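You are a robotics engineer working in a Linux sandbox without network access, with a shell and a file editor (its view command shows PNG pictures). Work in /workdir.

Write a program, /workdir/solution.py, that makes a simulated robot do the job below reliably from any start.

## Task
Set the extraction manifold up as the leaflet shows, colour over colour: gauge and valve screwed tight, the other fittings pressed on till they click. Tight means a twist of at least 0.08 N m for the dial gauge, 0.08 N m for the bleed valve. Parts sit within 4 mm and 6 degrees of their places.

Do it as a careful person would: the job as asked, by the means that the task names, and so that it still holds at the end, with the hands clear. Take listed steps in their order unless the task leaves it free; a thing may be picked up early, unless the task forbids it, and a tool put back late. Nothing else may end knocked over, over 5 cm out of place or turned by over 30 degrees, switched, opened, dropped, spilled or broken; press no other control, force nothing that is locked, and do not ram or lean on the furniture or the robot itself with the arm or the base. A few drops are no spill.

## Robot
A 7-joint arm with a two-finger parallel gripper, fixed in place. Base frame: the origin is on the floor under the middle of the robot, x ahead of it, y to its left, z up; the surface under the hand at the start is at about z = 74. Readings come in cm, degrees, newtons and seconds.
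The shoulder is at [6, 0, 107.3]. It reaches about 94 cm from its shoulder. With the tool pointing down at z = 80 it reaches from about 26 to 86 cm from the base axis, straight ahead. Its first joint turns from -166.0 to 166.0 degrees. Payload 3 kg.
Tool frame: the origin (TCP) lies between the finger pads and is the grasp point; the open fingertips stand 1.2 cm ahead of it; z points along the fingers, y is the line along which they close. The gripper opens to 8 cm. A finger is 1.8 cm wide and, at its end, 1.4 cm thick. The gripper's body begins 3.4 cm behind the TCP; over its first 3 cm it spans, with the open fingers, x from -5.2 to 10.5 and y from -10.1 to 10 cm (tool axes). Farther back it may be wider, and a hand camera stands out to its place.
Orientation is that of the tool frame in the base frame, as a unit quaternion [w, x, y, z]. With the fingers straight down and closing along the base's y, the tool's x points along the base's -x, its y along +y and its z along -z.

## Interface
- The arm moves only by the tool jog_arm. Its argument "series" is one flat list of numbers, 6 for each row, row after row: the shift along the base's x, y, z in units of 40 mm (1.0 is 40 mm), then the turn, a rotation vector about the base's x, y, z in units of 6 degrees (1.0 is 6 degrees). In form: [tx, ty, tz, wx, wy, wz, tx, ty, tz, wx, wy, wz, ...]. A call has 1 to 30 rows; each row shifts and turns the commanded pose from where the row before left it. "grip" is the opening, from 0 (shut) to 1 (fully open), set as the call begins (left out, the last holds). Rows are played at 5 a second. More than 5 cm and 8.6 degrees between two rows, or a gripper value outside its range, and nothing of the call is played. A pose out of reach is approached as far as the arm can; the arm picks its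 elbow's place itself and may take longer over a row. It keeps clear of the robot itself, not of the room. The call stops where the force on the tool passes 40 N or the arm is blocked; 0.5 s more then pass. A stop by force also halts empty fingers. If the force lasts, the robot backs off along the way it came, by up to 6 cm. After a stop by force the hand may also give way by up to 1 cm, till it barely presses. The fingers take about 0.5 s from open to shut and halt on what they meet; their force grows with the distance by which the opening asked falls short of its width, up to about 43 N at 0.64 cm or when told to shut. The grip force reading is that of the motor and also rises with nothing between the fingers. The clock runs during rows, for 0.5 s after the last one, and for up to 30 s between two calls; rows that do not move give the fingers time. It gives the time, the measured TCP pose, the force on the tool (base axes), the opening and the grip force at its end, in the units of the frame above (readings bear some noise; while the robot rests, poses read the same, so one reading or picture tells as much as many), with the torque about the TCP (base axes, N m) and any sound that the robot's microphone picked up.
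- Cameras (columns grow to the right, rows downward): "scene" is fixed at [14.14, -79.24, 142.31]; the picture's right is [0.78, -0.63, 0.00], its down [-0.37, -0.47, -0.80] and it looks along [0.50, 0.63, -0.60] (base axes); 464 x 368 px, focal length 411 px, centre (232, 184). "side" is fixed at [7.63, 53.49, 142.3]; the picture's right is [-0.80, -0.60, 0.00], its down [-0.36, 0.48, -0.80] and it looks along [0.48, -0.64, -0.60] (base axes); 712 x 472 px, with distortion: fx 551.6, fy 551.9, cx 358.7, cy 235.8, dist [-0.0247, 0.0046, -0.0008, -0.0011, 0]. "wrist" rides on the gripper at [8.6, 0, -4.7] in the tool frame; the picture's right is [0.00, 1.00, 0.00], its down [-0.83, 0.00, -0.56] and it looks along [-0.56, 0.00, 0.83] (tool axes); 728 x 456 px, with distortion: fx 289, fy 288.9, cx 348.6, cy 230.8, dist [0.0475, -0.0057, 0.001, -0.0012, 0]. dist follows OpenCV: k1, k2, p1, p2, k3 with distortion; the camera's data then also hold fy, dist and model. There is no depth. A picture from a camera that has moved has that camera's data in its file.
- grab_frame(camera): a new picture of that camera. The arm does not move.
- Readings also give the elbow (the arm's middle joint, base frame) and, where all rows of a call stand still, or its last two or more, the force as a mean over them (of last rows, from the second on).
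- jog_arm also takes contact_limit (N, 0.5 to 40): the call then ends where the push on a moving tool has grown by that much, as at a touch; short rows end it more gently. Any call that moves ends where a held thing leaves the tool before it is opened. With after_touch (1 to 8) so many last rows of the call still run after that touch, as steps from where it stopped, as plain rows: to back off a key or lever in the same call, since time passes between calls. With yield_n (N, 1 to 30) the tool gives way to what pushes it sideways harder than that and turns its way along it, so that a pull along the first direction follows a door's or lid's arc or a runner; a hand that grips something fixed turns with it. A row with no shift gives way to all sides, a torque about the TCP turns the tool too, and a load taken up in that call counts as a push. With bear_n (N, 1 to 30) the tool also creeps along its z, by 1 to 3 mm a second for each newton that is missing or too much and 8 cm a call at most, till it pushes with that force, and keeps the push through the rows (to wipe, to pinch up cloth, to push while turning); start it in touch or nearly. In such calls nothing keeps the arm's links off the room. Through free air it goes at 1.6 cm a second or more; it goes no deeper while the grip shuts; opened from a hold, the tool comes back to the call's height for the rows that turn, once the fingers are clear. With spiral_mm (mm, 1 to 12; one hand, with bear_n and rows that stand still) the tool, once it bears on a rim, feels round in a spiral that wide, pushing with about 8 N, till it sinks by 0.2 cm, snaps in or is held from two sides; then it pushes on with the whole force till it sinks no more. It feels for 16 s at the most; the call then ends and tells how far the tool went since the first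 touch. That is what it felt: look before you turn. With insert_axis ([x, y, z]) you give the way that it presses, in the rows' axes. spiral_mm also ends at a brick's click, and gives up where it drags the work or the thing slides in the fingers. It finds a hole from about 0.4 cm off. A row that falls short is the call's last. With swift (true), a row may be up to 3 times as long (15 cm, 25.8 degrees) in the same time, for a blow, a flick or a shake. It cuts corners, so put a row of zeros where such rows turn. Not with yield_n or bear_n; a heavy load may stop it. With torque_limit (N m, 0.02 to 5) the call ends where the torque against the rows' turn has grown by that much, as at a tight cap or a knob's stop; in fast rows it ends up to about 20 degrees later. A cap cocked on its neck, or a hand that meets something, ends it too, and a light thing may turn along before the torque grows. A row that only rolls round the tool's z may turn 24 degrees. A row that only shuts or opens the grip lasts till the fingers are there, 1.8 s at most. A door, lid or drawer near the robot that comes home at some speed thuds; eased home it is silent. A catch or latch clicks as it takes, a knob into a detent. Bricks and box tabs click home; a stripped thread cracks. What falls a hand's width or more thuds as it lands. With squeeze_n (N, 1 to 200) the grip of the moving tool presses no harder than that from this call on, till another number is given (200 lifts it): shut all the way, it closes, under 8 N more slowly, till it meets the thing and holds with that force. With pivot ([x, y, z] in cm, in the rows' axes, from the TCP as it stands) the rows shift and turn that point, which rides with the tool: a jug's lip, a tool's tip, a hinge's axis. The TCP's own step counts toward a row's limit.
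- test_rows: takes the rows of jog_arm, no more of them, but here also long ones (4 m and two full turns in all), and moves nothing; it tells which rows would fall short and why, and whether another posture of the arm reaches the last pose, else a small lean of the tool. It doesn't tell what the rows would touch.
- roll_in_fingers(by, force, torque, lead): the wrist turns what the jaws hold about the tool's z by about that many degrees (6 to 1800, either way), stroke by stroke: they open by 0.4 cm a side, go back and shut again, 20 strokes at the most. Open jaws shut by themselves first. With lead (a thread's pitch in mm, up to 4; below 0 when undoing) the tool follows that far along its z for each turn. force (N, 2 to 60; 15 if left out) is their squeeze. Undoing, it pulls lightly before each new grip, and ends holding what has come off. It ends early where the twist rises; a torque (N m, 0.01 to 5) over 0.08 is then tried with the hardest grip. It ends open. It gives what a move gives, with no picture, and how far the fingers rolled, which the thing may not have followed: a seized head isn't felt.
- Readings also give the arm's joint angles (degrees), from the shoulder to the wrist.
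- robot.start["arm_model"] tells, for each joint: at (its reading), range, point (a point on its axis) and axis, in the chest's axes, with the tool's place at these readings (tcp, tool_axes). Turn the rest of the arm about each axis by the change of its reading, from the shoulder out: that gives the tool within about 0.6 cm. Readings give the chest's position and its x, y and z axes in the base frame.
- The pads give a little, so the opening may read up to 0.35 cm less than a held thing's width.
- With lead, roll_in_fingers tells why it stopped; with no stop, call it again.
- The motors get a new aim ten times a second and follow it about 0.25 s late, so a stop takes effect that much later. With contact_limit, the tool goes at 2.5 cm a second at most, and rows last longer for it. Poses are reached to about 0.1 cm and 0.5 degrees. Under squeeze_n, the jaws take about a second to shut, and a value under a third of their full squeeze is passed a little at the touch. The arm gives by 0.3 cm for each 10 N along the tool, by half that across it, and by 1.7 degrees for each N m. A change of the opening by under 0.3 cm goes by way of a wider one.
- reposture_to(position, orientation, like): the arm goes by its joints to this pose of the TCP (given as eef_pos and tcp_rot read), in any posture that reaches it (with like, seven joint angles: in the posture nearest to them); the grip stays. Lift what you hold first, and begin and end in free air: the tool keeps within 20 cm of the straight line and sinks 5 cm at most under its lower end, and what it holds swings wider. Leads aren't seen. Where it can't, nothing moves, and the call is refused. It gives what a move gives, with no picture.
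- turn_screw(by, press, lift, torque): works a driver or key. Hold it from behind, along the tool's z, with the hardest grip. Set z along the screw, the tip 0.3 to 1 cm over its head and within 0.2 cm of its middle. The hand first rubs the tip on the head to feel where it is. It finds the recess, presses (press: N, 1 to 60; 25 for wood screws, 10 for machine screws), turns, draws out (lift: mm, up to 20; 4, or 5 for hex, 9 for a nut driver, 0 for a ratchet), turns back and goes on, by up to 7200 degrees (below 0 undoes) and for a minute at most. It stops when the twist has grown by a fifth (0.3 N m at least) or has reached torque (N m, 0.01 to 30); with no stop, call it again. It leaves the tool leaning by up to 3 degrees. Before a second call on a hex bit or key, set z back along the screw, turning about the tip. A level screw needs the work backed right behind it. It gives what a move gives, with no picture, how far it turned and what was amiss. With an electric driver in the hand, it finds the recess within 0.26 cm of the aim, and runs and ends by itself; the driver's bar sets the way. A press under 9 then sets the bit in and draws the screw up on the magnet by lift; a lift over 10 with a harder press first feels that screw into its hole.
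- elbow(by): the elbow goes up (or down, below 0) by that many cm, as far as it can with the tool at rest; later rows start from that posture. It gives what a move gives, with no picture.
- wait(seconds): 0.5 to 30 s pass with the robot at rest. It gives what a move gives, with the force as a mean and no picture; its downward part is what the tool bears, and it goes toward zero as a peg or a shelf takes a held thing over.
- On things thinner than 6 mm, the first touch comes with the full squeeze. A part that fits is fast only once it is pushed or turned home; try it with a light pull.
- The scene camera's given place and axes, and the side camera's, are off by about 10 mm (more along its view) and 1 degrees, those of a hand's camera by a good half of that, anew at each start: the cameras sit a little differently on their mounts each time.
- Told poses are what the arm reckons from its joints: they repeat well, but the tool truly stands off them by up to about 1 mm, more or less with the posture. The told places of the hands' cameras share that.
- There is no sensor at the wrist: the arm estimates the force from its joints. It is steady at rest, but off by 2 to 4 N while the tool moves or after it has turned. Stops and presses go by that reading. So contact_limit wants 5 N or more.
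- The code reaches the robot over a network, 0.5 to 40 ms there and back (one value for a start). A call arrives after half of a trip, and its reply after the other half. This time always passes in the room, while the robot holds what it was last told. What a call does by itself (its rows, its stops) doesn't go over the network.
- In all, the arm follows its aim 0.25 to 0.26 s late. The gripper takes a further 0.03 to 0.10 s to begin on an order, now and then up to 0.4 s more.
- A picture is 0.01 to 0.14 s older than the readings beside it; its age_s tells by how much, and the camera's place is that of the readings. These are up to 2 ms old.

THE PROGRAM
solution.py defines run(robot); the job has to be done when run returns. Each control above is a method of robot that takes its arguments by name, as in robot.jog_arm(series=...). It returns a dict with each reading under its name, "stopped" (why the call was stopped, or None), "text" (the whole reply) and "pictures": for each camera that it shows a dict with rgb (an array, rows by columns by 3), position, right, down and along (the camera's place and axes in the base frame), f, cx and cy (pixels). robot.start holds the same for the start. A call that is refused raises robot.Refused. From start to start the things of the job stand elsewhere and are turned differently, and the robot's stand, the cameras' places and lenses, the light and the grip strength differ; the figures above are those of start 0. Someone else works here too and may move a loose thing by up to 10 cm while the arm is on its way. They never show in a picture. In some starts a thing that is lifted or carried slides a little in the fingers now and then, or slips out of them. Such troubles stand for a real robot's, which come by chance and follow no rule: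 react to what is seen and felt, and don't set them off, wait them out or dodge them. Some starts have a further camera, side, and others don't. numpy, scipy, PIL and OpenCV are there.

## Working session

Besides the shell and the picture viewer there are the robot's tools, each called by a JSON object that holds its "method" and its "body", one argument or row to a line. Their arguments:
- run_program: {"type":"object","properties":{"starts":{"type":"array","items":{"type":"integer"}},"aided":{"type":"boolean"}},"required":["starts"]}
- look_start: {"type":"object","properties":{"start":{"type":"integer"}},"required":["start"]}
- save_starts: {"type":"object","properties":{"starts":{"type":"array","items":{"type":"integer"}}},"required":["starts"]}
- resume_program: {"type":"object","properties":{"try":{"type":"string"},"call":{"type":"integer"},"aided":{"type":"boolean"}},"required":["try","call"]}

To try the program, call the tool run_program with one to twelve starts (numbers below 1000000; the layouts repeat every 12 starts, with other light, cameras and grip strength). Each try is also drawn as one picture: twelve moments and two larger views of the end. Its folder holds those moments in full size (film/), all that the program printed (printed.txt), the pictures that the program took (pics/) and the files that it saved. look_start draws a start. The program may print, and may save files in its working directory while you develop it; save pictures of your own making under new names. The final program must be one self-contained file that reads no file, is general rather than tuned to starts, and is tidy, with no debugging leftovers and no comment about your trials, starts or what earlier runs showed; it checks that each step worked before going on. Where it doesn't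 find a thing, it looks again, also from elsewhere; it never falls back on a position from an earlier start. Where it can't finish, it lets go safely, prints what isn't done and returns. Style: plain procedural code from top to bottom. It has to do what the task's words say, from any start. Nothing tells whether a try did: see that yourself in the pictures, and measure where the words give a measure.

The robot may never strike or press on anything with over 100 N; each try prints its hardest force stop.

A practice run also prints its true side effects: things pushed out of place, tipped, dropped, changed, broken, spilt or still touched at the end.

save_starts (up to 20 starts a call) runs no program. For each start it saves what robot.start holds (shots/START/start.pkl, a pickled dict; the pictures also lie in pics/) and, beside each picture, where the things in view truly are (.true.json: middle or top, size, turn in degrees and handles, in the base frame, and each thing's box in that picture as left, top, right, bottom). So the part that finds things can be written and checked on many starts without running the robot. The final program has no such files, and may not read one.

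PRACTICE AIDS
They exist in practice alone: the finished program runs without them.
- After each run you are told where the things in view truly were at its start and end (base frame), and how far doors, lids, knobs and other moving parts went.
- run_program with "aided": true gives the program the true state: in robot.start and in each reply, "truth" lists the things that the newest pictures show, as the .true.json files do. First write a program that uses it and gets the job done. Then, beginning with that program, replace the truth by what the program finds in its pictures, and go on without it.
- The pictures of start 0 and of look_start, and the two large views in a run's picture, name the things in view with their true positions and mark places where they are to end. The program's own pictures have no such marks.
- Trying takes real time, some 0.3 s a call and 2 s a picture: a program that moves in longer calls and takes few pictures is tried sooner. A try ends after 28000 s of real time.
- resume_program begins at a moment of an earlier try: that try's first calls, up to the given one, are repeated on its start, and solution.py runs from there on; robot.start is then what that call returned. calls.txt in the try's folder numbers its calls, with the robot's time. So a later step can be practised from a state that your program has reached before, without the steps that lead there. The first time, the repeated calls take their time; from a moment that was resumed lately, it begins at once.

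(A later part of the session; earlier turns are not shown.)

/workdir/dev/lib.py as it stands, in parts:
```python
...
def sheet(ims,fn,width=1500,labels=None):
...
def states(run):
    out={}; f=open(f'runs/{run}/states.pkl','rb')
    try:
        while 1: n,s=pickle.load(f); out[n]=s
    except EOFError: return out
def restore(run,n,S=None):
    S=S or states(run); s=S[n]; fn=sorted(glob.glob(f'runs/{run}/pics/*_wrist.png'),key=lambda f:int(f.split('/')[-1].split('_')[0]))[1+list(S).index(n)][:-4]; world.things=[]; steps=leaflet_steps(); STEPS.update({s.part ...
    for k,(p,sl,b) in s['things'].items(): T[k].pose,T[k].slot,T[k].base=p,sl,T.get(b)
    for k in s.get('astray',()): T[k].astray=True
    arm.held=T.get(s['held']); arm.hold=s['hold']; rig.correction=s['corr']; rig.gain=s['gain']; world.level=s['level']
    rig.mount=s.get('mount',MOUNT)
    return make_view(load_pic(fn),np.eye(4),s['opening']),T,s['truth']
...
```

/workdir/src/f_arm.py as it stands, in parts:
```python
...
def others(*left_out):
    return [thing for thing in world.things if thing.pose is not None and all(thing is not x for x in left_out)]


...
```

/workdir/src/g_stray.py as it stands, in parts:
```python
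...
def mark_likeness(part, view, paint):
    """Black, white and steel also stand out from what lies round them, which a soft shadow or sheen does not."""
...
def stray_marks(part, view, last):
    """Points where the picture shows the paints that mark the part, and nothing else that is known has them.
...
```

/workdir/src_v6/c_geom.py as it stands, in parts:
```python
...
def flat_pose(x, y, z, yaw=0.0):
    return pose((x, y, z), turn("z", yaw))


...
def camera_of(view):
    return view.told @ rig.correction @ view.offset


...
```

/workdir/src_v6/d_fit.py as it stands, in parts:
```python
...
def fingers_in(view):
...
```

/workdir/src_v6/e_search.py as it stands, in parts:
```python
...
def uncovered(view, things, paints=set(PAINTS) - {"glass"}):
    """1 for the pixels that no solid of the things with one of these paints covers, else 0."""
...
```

View /workdir/o.png

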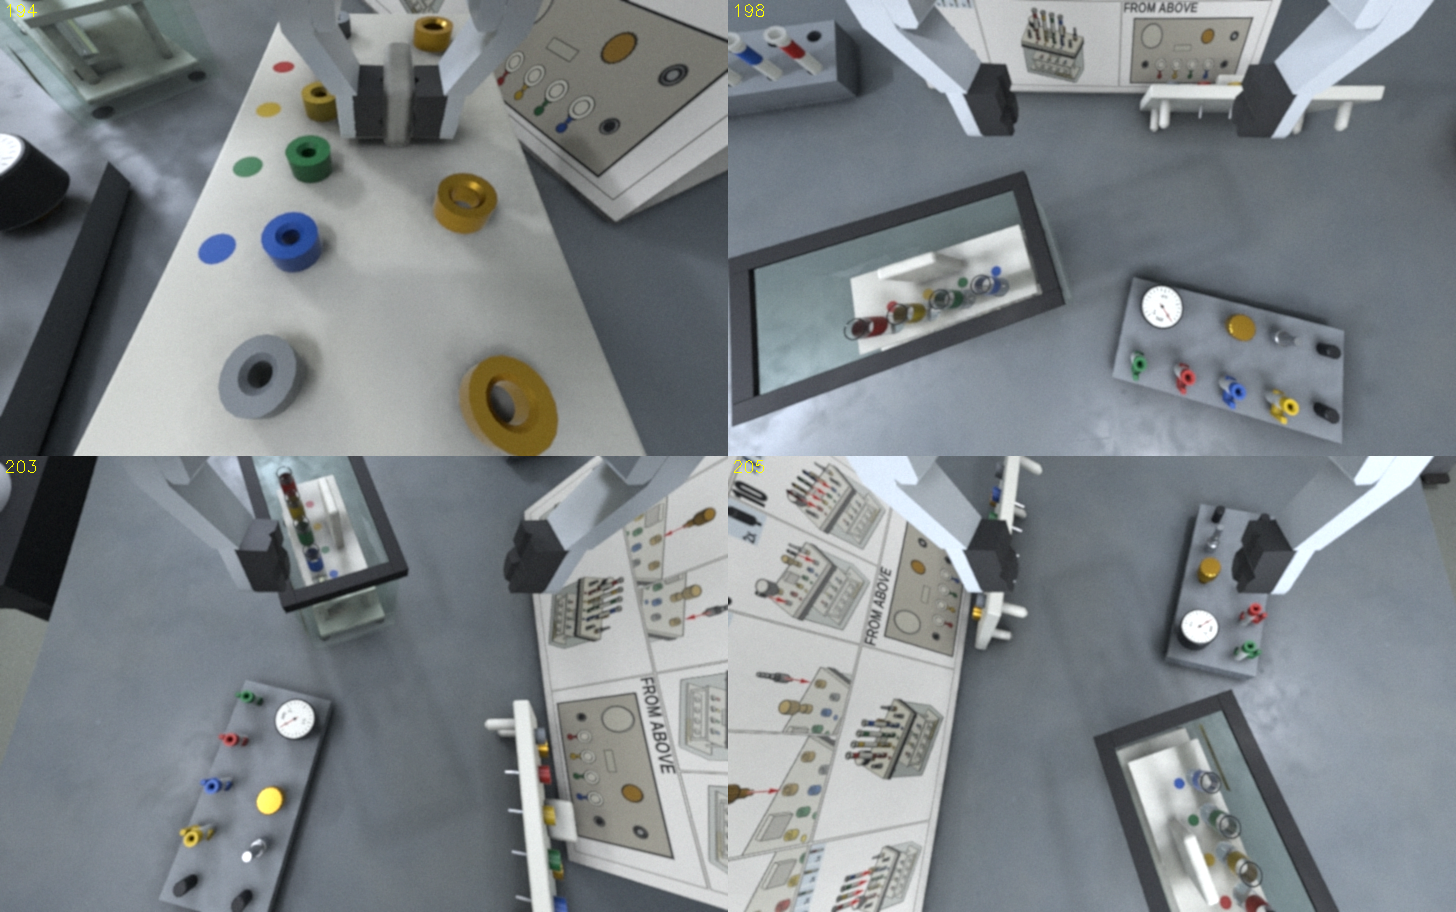

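```bash
cd /workdir && for f in runs/*/log.txt; do awk -v r=$(basename $(dirname $f)) '/find_stray (lid|rack)$/{p=$NF; drop=last} /DROP|held thing left/{last=($0~/DROP/)?"inj":(last=="inj"&&prevdrop?"inj":"nat"); prevdrop=($0~/DROP/)} /likeliest/&&p{print r,p,drop,$0; p=""} /nowhere/&&p{print r,p,drop,"NOT FOUND"; p=""}' $f; done | cut -c1-150
```

```text
027_start14 rack inj [78|135]  * likeliest [60.6 -8.  90.4] tilt 0 bear -82 sup 0.98 true ([60.6, -8.0, 90.4], -76.0, 0) cpu 23.6
027_start14 rack inj [99|186]  * likeliest [ 59.6 -10.8  79.9] tilt 0 bear -31 sup 1.0 true ([59.6, -10.8, 79.9], -74.0, 0) cpu 21.4
027_start14 lid inj [165|319]  * likeliest [ 65.7 -23.5  83.1] tilt 49 bear -73 sup 0.95 true ([65.8, -23.5, 83.1], -121.0, 48) cpu 26.0
027_start15 rack inj [45|73]  * likeliest [ 59.8 -10.1  79.9] tilt 0 bear -70 sup 0.87 true ([59.7, -10.2, 79.9], -94.0, 0) cpu 20.0
027_start15 lid inj [93|178]  * likeliest [ 59.7 -10.1  86.2] tilt 0 bear -18 sup 0.96 true ([59.7, -10.1, 86.3], -94.0, 0) cpu 23.2
027_start16 rack inj [43|73]  * likeliest [56.9 -9.5 79.8] tilt 1 bear -127 sup 1.0 true ([56.9, -9.5, 79.9], -71.0, 0) cpu 20.0
027_start16 lid inj [92|179]  * likeliest [ 57.6 -18.5  81.4] tilt 76 bear 161 sup 0.18 true ([62.0, -20.2, 84.7], -118.0, 61) cpu 23.4
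027_start16 lid inj [125|302]  * likeliest [ 61.3 -20.8  84.3] tilt 66 bear -69 sup 0.94 true ([61.2, -20.9, 84.4], -139.0, 66) cpu 25.9
027_start16 lid inj NOT FOUND
027_start17 rack inj [43|70]  * likeliest [ 58.2 -11.5  79.8] tilt 0 bear -143 sup 0.99 true ([58.3, -11.5, 79.9], -109.0, 0) cpu 22.1
027_start17 lid inj [92|177]  * likeliest [ 58.2 -11.5  86.2] tilt 1 bear -13 sup 0.95 true ([58.2, -11.6, 86.3], -109.0, 0) cpu 24.6
027_start18 rack inj NOT FOUND
027_start20 rack inj [43|68]  * likeliest [ 61.7 -10.   80. ] tilt 0 bear -131 sup 1.0 true ([61.7, -10.0, 79.9], -62.0, 0) cpu 23.3
027_start20 lid inj [90|178]  * likeliest [ 62.3 -12.5  87.9] tilt 16 bear 23 sup 0.95 true ([62.3, -12.6, 87.8], -67.0, 16) cpu 24.6
027_start20 lid inj [133|283]  * likeliest [ 64.9 -38.8  77. ] tilt 1 bear -4 sup 0.95 true ([64.9, -38.9, 77.0], -92.0, 0) cpu 25.9
027_start21 rack inj NOT FOUND
027_start23 rack inj [45|74]  * likeliest [62.4 -9.4 79.9] tilt 0 bear -78 sup 0.96 true ([62.4, -9.3, 79.9], -111.0, 0) cpu 19.9
027_start23 lid inj [136|272]  * likeliest [62.4 -9.1 86.3] tilt 0 bear -8 sup 0.95 true ([62.4, -9.0, 86.3], -111.0, 0) cpu 24.7
028_start36 lid  [159|243]  * likeliest [ 72.4 -36.7  76.8] tilt 1 bear -33 sup 0.89 true  cpu 22.8
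049_start2011 rack nat [41|73]  * likeliest [72.9 17.6 78.9] tilt 0 bear -68 sup 1.0 true  cpu 18.8
054_start2008 lid nat NOT FOUND
```

```bash
cd /workdir && cp -r src src_v7 && for r in 027_start18 027_start21 027_start16 027_start14; do echo == $r; grep -n "DROP\|TRUTH\|find_stray\|lay_down" runs/$r/log.txt | head -12 | cut -c1-170; done; cat dev/embed.py dev/resume.py; wc -l dev/state.py; cat dev/x.py; cat dev/t67.py; cat dev/sub.py
```

```text
== 027_start18
33:[32|52]  * DROP rack 4.5
37:[35|57]  * find_stray rack
38:[37|61]    TRUTH rack [68.0, 16.5, 81.9] -90.0 -> [71.7, -2.8, 77.3] -79.0 99
39:[37|61]    find_stray fit rack 0.00 d [0. 0. 0. 0. 0. 0.] err [-19.29  -3.66   1.6 ] yaw -10.7 tilt 0.1/99
40:[39|65]    find_stray fit rack 0.00 d [ 0.  0.  0.  0. -0. -0.] err [-19.29  -3.66   1.6 ] yaw -10.7 tilt 0.1/99
41:[41|71]    find_stray fit rack 0.00 d [0. 0. 0. 0. 0. 0.] err [-19.29  -3.66   1.6 ] yaw -10.7 tilt 0.1/99
42:[43|75]    find_stray fit rack 0.00 d [-0.   -0.   -0.   -0.06  0.07 -0.09] err [-19.28  -3.69   1.57] yaw -10.8 tilt 0.2/99
43:[45|77]    find_stray fit rack 0.00 d [ 0.    0.   -0.    0.05  0.21  0.15] err [-19.28  -3.61   1.52] yaw -10.5 tilt 0.3/99
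44:[47|79]    find_stray fit rack 0.00 d [ 0.    0.    0.   -0.   -0.08  0.06] err [-19.29  -3.63   1.63] yaw -10.6 tilt 0.1/99
45:[49|82]    find_stray fit rack 0.00 d [ 0.   -0.04 -0.02 -0.49  1.27 -2.61] err [-19.02  -4.54   1.12] yaw -13.3 tilt 1.4/99
46:[51|85]    find_stray fit rack 0.00 d [-0.   -0.   -0.   -0.06  0.1  -0.07] err [-19.28  -3.68   1.56] yaw -10.8 tilt 0.2/99
47:[53|88]    find_stray fit rack 0.00 d [0. 0. 0. 0. 0. 0.] err [-19.29  -3.66   1.6 ] yaw -10.7 tilt 0.1/99
== 027_start21
38:[34|54]  * DROP rack 3.5
42:[37|59]  * find_stray rack
43:[39|62]    TRUTH rack [69.8, 9.7, 81.9] -90.0 -> [70.8, -3.0, 77.3] -106.0 99
44:[39|62]    find_stray fit rack 0.00 d [ 0.   -0.03 -0.02 -1.42  1.59 -2.19] err [-12.42  -1.3    1.19] yaw 14.0 tilt 2.1/99
45:[41|66]    find_stray fit rack 0.01 d [ 0.03  0.1   0.02 -2.39 -0.23  3.53] err [-12.57   0.12   1.64] yaw 19.7 tilt 2.3/99
46:[43|72]    find_stray fit rack 0.02 d [ 0.01  0.03 -0.01 -2.04  1.23  1.57] err [-12.49  -0.39   1.28] yaw 17.7 tilt 2.3/99
47:[45|76]    find_stray fit rack 0.04 d [ 0.06  0.05  0.02 -0.77  1.05  2.1 ] err [-12.46  -0.33   1.36] yaw 18.3 tilt 1.2/99
48:[47|78]    find_stray fit rack 0.01 d [ 0.01  0.01  0.01 -0.61 -0.66  1.19] err [-12.61  -0.57   1.73] yaw 17.4 tilt 0.9/99
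49:[49|80]    find_stray fit rack 0.03 d [-0.01 -0.   -0.    1.15 -1.47  1.91] err [-12.68  -0.53   1.91] yaw 18.1 tilt 1.9/99
50:[51|82]    find_stray fit rack 0.00 d [-0.   -0.   -0.    0.33 -0.29  0.46] err [-12.59  -0.8    1.65] yaw 16.7 tilt 0.5/99
51:[53|85]    find_stray fit rack 0.02 d [-0.07  0.04  0.01 -0.97 -2.27  1.72] err [-12.77  -0.41   2.08] yaw 17.9 tilt 2.5/99
52:[55|89]    find_stray fit rack 0.00 d [ 0.    0.01  0.01 -0.68 -0.9   0.88] err [-12.63  -0.64   1.78] yaw 17.1 tilt 1.1/99
== 027_start16
40:[35|62]  * DROP rack 5.2
45:[37|64]  * find_stray rack
46:[39|68]    TRUTH rack [68.5, 17.8, 81.9] -94.0 -> [56.9, -9.5, 79.9] -71.0 0
47:[39|68]    find_stray fit rack 0.00 d [0. 0. 0. 0. 0. 0.] err [-27.93   9.94  -1.04] yaw -22.4 tilt 0.1/0
58:[59|119]  * DROP gasket 5.2
62:[61|121]  * find_stray gasket
63:[63|126]    TRUTH gasket [52.9, 16.8, 77.6] -73.0 -> [56.8, -9.6, 85.7] -71.0 2
64:[63|126]    find_stray fit gasket 0.02 d [ 0.29  0.   -0.08  0.54  7.38  2.05] err [-24.28   4.8  -14.59] yaw -0.0 tilt 7.4/2
75:[81|160]  * DROP lid 4.1
79:[84|166]  * find_stray lid
80:[86|170]    TRUTH lid [69.6, -37.5, 80.0] -117.0 -> [62.0, -20.2, 84.7] -118.0 61
81:[86|170]    find_stray fit lid 0.00 d [ 0.  0.  0. -0.  0. -0.] err [11.81 14.74 -7.7 ] yaw 0.6 tilt 0.3/61
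== 027_start14
34:[34|58]  * DROP rack 4.3
38:[37|63]  * find_stray rack
39:[39|66]    TRUTH rack [69.1, 14.8, 81.9] -90.0 -> [60.6, -8.0, 90.4] -76.0 0
40:[39|66]    find_stray fit rack 0.00 d [ 0.05  0.01 -0.03  0.03  2.37  1.01] err [-21.85   9.   -12.42] yaw -12.8 tilt 2.5/0
49:[58|109]    find_stray fit rack 0.00 d [ 0.    0.01  0.   -0.05 -0.1   0.59] err [-22.69   8.86 -11.42] yaw -13.2 tilt 0.1/0
58:[74|130]    find_stray fit rack 0.00 d [0. 0. 0. 0. 0. 0.] err [-22.75   8.61 -11.47] yaw -13.8 tilt 0.1/0
66:[91|174]  * DROP rack 5.7
71:[93|177]  * find_stray rack
72:[95|181]    TRUTH rack [59.6, -10.8, 91.5] -74.0 -> [59.6, -10.8, 79.9] -74.0 0
73:[95|181]    find_stray fit rack 0.01 d [-0.08  0.02  0.02 -1.6  -1.81 -0.78] err [-2.37  1.44 10.71] yaw -2.5 tilt 2.5/0
86:[117|235]  * DROP gasket 7.0
90:[119|237]  * find_stray gasket
import pickle,base64,zlib,sys
run,n=sys.argv[1],int(sys.argv[2])
f=open(f'/workdir/runs/{run}/states.pkl','rb'); S={}
try:
    while 1: k,s=pickle.load(f); S[k]=s
except EOFError: pass
s=S[n]; s.pop('truth'); open('/workdir/dev/state.py','w').write("\nimport base64,zlib\n_N=%d\n_STATE=_pk.loads(zlib.decompress(base64.b64decode(%r)))\n"%(n,base64.b64encode(zlib.compress(pickle.dumps(s)))))


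def resume_state(robot):
    """restores the program's world as it was at look n of a run"""
    s=_STATE; n=_N; arm.robot=_Proxy(robot); steps=leaflet_steps(); T={t.name:t for t in world.things}
    for k,(p,sl,b) in s['things'].items(): T[k].pose,T[k].slot,T[k].base=p,sl,T.get(b)
    rig.correction=s['corr']; rig.mount=s.get('mount',MOUNT); rig.gain=s['gain']; world.level=s['level']; _S.n=n
    for k in s.get('astray',()): T[k].astray=True
    arm.held=T.get(s['held']); arm.hold=s['hold']
    note(arm.robot.wait(seconds=0.5)); arm.aim=arm.pose; arm.width=arm.opening
    return {st.part.name:st for st in steps},T
def tru(name):
    look(); t=_S.truth.get(name,[{}])[0]; return t.get('centre'),t.get('yaw'),t.get('tilt')
def rest_force():
    r=arm.robot.wait(seconds=0.5); return np.array(r['contact_force']),np.array(r['moment'])
4 dev/state.py

def run(robot):
    St,T=resume_state(robot)
    robot.start.update({'eef_pos':[40.97,-0.84,106.62],'tcp_rot':[0.0,-0.001,1.0,0.0],'joint angles':[-0.6,-35.6,-0.8,153.2,-0.5,62.4,-1.0]})
    arm.robot.start=robot.start
    for n in 'blue tube','yellow tube','gasket': mount(St[n])
import sys,time; sys.path.insert(0,'dev')
from lib import *
import lib
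half=int(sys.argv[1])
def shares(part,view):
    patch = patch_of(part, view, apply(part.pose, marked_middle(part)[0]))
    depth, paint, _ = cast([bare(part, part.pose)], patch.eye, patch.rays)
    ids=[PAINTS.index(m) for m in part.marks]
    on=(depth < patch.depth); cov=np.flatnonzero(on & np.isin(paint, ids))
    out=(patch.looks[ids].max(0)>0)&~on
    return f"{np.mean(patch.looks[paint[cov], cov] > 0) if len(cov) else 0:.2f}/{out.sum()/max(1,len(cov)):.2f}"
for i,(run,a,n,name,pt,t,marks) in enumerate(pickle.load(open('dev/ident.pkl','rb'))):
    if i%2!=half: continue
    S=states(run); v0,_,_=restore(run,a,S); v1,T,tr=restore(run,n,S); p=T[name]; views=[v0,v1]
    res={}; _l=likeliest
    def lk(*a): res['r']=_l(*a); return res['r']
    t0=time.process_time(); lib.likeliest=lk; ok=identified(p,views,marks); lib.likeliest=_l
    p.pose,s=res['r']; c=apply(p.pose,(0,-0.6*('stopcock' in name),p.solids[:,4].max()/2))
    print(f"{i:2d} {run[:3]}_{run[9:]} {n} {name[:12]:12s} {int(ok)} sup {s:.2f} tilt {tilt_of(p.pose):3.0f}/{t['tilt'] if t else '-'} err {np.linalg.norm(c-(t['centre'] if t else pt)):.1f}",*[shares(p,v) for v in views],f"cpu {time.process_time()-t0:.0f}",flush=True)
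def sub(p,a,b):
    p='/workdir/'+p; s=open(p).read(); assert s.count(a)==1,(p,a,s.count(a)); open(p,'w').write(s.replace(a,b))
def between(p,a,b,new):
    p='/workdir/'+p; s=open(p).read(); i=s.index(a); j=s.index(b,i) if b else len(s); open(p,'w').write(s[:i]+new+s[j:])
```

```bash
cd /workdir && cat > dev/t70.py <<'E'
import sys,time; sys.path.insert(0,'dev')
from lib import *
for run,name,lo,hi in (('054_start2008','lid',166,192),('027_start18','rack',36,60),('027_start21','rack',38,60),('027_start16','lid',85,124)):
    S=states(run); print(run)
    for n in [n for n in S if lo<=n<=hi]:
        v,T,tr=restore(run,n,S); p=T[name]; p.pose=None; p.astray=True
        if 'leaflet' in T and T['leaflet'].pose is None: print('no leaflet')
        out=[]
        for m in 'green','white':
            p.marks=[m]; out.append([q.round(0).tolist() for q in stray_marks(p,v,flat_pose(0,0,0))])
        print(' ',n,camera_of(v)[:3,3].round(0),'G',out[0],'W',out[1],[t['centre'] for t in tr.get(name,[])])
E
python3 dev/t70.py
```

```text
054_start2008
  167 [ 56. -25. 108.] G [] W [[51.0, 7.0, 75.0]] []
  171 [ 63. -33. 108.] G [[81.0, -44.0, 75.0], [81.0, -42.0, 75.0]] W [[79.0, -38.0, 75.0]] []
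  173 [ 65. -17. 108.] G [] W [] []
  175 [ 37. -23. 110.] G [] W [[38.0, 5.0, 75.0]] []
  177 [ 53. -23. 111.] G [] W [[82.0, -52.0, 75.0]] []
  179 [ 39.  -6. 118.] G [] W [[41.0, 28.0, 75.0]] []
  181 [ 25. -33. 110.] G [] W [[28.0, -4.0, 75.0]] []
  185 [ 31.   6. 110.] G [] W [[33.0, 33.0, 75.0]] []
  187 [ 51.  12. 111.] G [] W [[52.0, 39.0, 75.0]] []
  189 [ 35. -43. 112.] G [] W [[30.0, -47.0, 75.0], [46.0, -37.0, 77.0]] []
  191 [ 37.  33. 112.] G [] W [[70.0, 72.0, 74.0]] []
027_start18
  37 [ 49. -11. 108.] G [] W [[40.0, 16.0, 75.0], [48.0, 20.0, 75.0], [71.0, -4.0, 75.0]] [[71.7, -2.8, 77.3]]
  39 [ 57. -19. 108.] G [] W [[41.0, -25.0, 75.0], [69.0, -2.0, 75.0], [42.0, 15.0, 74.0]] [[71.7, -2.8, 77.3]]
  41 [ 57.  -3. 108.] G [] W [[70.0, -2.0, 75.0], [38.0, -12.0, 75.0]] [[71.7, -2.8, 77.3]]
  43 [ 40.  -6. 117.] G [] W [[43.0, 31.0, 75.0], [70.0, -3.0, 75.0]] [[71.7, -2.8, 77.3]]
  45 [ 37. -24. 110.] G [] W [[39.0, 6.0, 75.0], [72.0, 3.0, 74.0]] [[71.7, -2.8, 77.3]]
  47 [ 32.   6. 109.] G [] W [[36.0, 35.0, 75.0], [73.0, -3.0, 74.0]] [[71.7, -2.8, 77.3]]
  49 [ 53. -24. 110.] G [] W [[69.0, 0.0, 75.0]] [[71.7, -2.8, 77.3]]
  51 [ 25. -34. 109.] G [] W [[28.0, -4.0, 75.0]] [[71.7, -2.8, 77.3]]
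  53 [ 52.  12. 110.] G [] W [[53.0, 41.0, 75.0], [70.0, -5.0, 75.0], [75.0, 63.0, 74.0]] [[71.7, -2.8, 77.3]]
  55 [ 56. -21. 104.] G [] W [[41.0, -26.0, 75.0], [71.0, -3.0, 75.0], [40.0, 22.0, 74.0]] [[71.7, -2.8, 77.3]]
  57 [69.  8. 95.] G [] W [[69.0, 67.0, 74.0]] [[71.7, -2.8, 77.3]]
  59 [ 52.  12. 110.] G [] W [[53.0, 41.0, 75.0], [70.0, -5.0, 75.0], [77.0, 64.0, 74.0]] [[71.7, -2.8, 77.3]]
027_start21
  39 [ 49.  -7. 107.] G [] W [[37.0, -12.0, 75.0], [41.0, 20.0, 75.0], [69.0, -3.0, 75.0]] [[70.8, -3.0, 77.3]]
  41 [ 57. -16. 107.] G [] W [[39.0, -22.0, 75.0], [69.0, -2.0, 75.0], [46.0, 13.0, 74.0]] [[70.8, -3.0, 77.3]]
  43 [ 58.   2. 107.] G [] W [[69.0, -2.0, 75.0], [40.0, -8.0, 75.0], [83.0, -6.0, 85.0]] [[70.8, -3.0, 77.3]]
  45 [ 39.  -5. 117.] G [] W [[41.0, 28.0, 75.0], [70.0, -2.0, 75.0]] [[70.8, -3.0, 77.3]]
  47 [ 31.   7. 109.] G [] W [[34.0, 33.0, 75.0], [73.0, -3.0, 74.0]] [[70.8, -3.0, 77.3]]
  49 [ 37. -23. 110.] G [] W [[38.0, 5.0, 75.0], [72.0, 2.0, 74.0]] [[70.8, -3.0, 77.3]]
  51 [ 53. -23. 110.] G [] W [[69.0, 1.0, 75.0]] [[70.8, -3.0, 77.3]]
  53 [ 51.  13. 110.] G [] W [[53.0, 39.0, 75.0], [70.0, -5.0, 75.0]] [[70.8, -3.0, 77.3]]
  55 [ 25. -33. 109.] G [] W [[28.0, -4.0, 75.0], [73.0, 4.0, 74.0]] [[70.8, -3.0, 77.3]]
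  57 [ 49. -19. 104.] G [] W [[69.0, -0.0, 75.0], [75.0, -2.0, 74.0]] [[70.8, -3.0, 77.3]]
  59 [71.  1. 94.] G [[90.0, 16.0, 74.0]] W [] [[70.8, -3.0, 77.3]]
027_start16
  86 [ 48. -10. 106.] G [] W [[38.0, -16.0, 75.0], [41.0, 17.0, 75.0], [63.0, -28.0, 75.0]] [[62.0, -20.2, 84.7]]
  88 [ 57. -18. 106.] G [[61.0, -24.0, 75.0]] W [[42.0, -24.0, 75.0], [64.0, -16.0, 87.0], [46.0, 16.0, 74.0]] [[62.0, -20.2, 84.7]]
  90 [ 62. -34. 111.] G [[59.0, -18.0, 76.0], [57.0, -18.0, 77.0]] W [[43.0, 4.0, 74.0]] [[62.0, -20.2, 84.7]]
  92 [ 52. -25. 111.] G [[61.0, -21.0, 75.0], [63.0, -21.0, 75.0]] W [[40.0, -27.0, 75.0], [43.0, 5.0, 75.0], [71.0, -10.0, 75.0]] [[62.0, -20.2, 84.7]]
  94 [ 57.  -1. 106.] G [] W [[37.0, -10.0, 75.0], [67.0, -36.0, 74.0]] [[62.0, -20.2, 84.7]]
  96 [ 40.  -6. 116.] G [] W [[40.0, 25.0, 75.0], [69.0, -26.0, 75.0]] [[62.0, -20.2, 84.7]]
  98 [ 38. -24. 109.] G [[70.0, -21.0, 74.0]] W [[38.0, 5.0, 75.0], [66.0, -20.0, 75.0]] [[62.0, -20.2, 84.7]]
  100 [ 60. -22. 110.] G [[57.0, -22.0, 75.0], [60.0, -22.0, 75.0]] W [[48.0, -22.0, 75.0], [50.0, 6.0, 75.0], [52.0, 16.0, 74.0], [50.0, -40.0, 77.0], [69.0, -10.0, 75.0]] [[62.0, -20.2, 84.7]]
  102 [ 70. -31. 110.] G [[56.0, -19.0, 76.0], [52.0, -18.0, 75.0]] W [[60.0, 4.0, 74.0]] [[62.0, -20.2, 84.7]]
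  105 [ 62. -30.  85.] G [[58.0, -22.0, 86.0], [60.0, -21.0, 85.0]] W [] [[62.0, -20.2, 84.7]]
  111 [ 67. -20.  98.] G [[56.0, -24.0, 75.0]] W [[51.0, -8.0, 87.0]] [[62.0, -20.2, 84.7]]
  117 [ 60. -23.  98.] G [[55.0, -21.0, 75.0], [59.0, -22.0, 75.0]] W [[48.0, 33.0, 74.0], [70.0, 4.0, 74.0], [50.0, -24.0, 75.0]] [[61.2, -20.9, 84.4]]
  119 [ 64. -11. 102.] G [] W [[65.0, -25.0, 75.0]] [[61.2, -20.9, 84.4]]
  121 [ 53. -19. 104.] G [[63.0, -25.0, 75.0]] W [[64.0, -22.0, 75.0]] [[61.2, -20.9, 84.4]]
  123 [ 54. -26. 109.] G [[59.0, -20.0, 75.0], [62.0, -21.0, 75.0]] W [[45.0, -26.0, 75.0], [55.0, -23.0, 75.0], [72.0, -9.0, 75.0]] [[61.2, -20.9, 84.4]]
```

```bash
cd /workdir && cat > dev/t71.py <<'E'
import sys,time; sys.path.insert(0,'dev')
from lib import *
ims=[]
for run,name,ns in (('054_start2008','lid',(167,173,177)),('027_start18','rack',(37,39,41))):
    S=states(run)
    for n in ns:
        v,T,tr=restore(run,n,S); p=T[name]; p.pose=None; p.astray=True; p.marks=['white']
        leaflet=[T['leaflet']]
        free = cv2.erode(uncovered(v, others(p), {'white'}) * uncovered(v, leaflet + [fingers_in(v)]), np.ones((3, 3)))
        m=mark_likeness(p,v,'white')
        im=np.clip(v.image[...,::-1],0,255).astype(np.uint8)
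        for c in cv2.findContours(((m*free)>0.55).astype(np.uint8),cv2.RETR_LIST,cv2.CHAIN_APPROX_NONE)[0]: cv2.drawContours(im,[c],0,(0,0,255),1)
        for c in cv2.findContours((free<0.5).astype(np.uint8),cv2.RETR_LIST,cv2.CHAIN_APPROX_NONE)[0]: cv2.drawContours(im,[c],0,(255,0,0),1)
        ims.append(im[::-1,::-1])
sheet(ims,'o.png',1456)
E
python3 dev/t71.py
```

```text
(no output)
```

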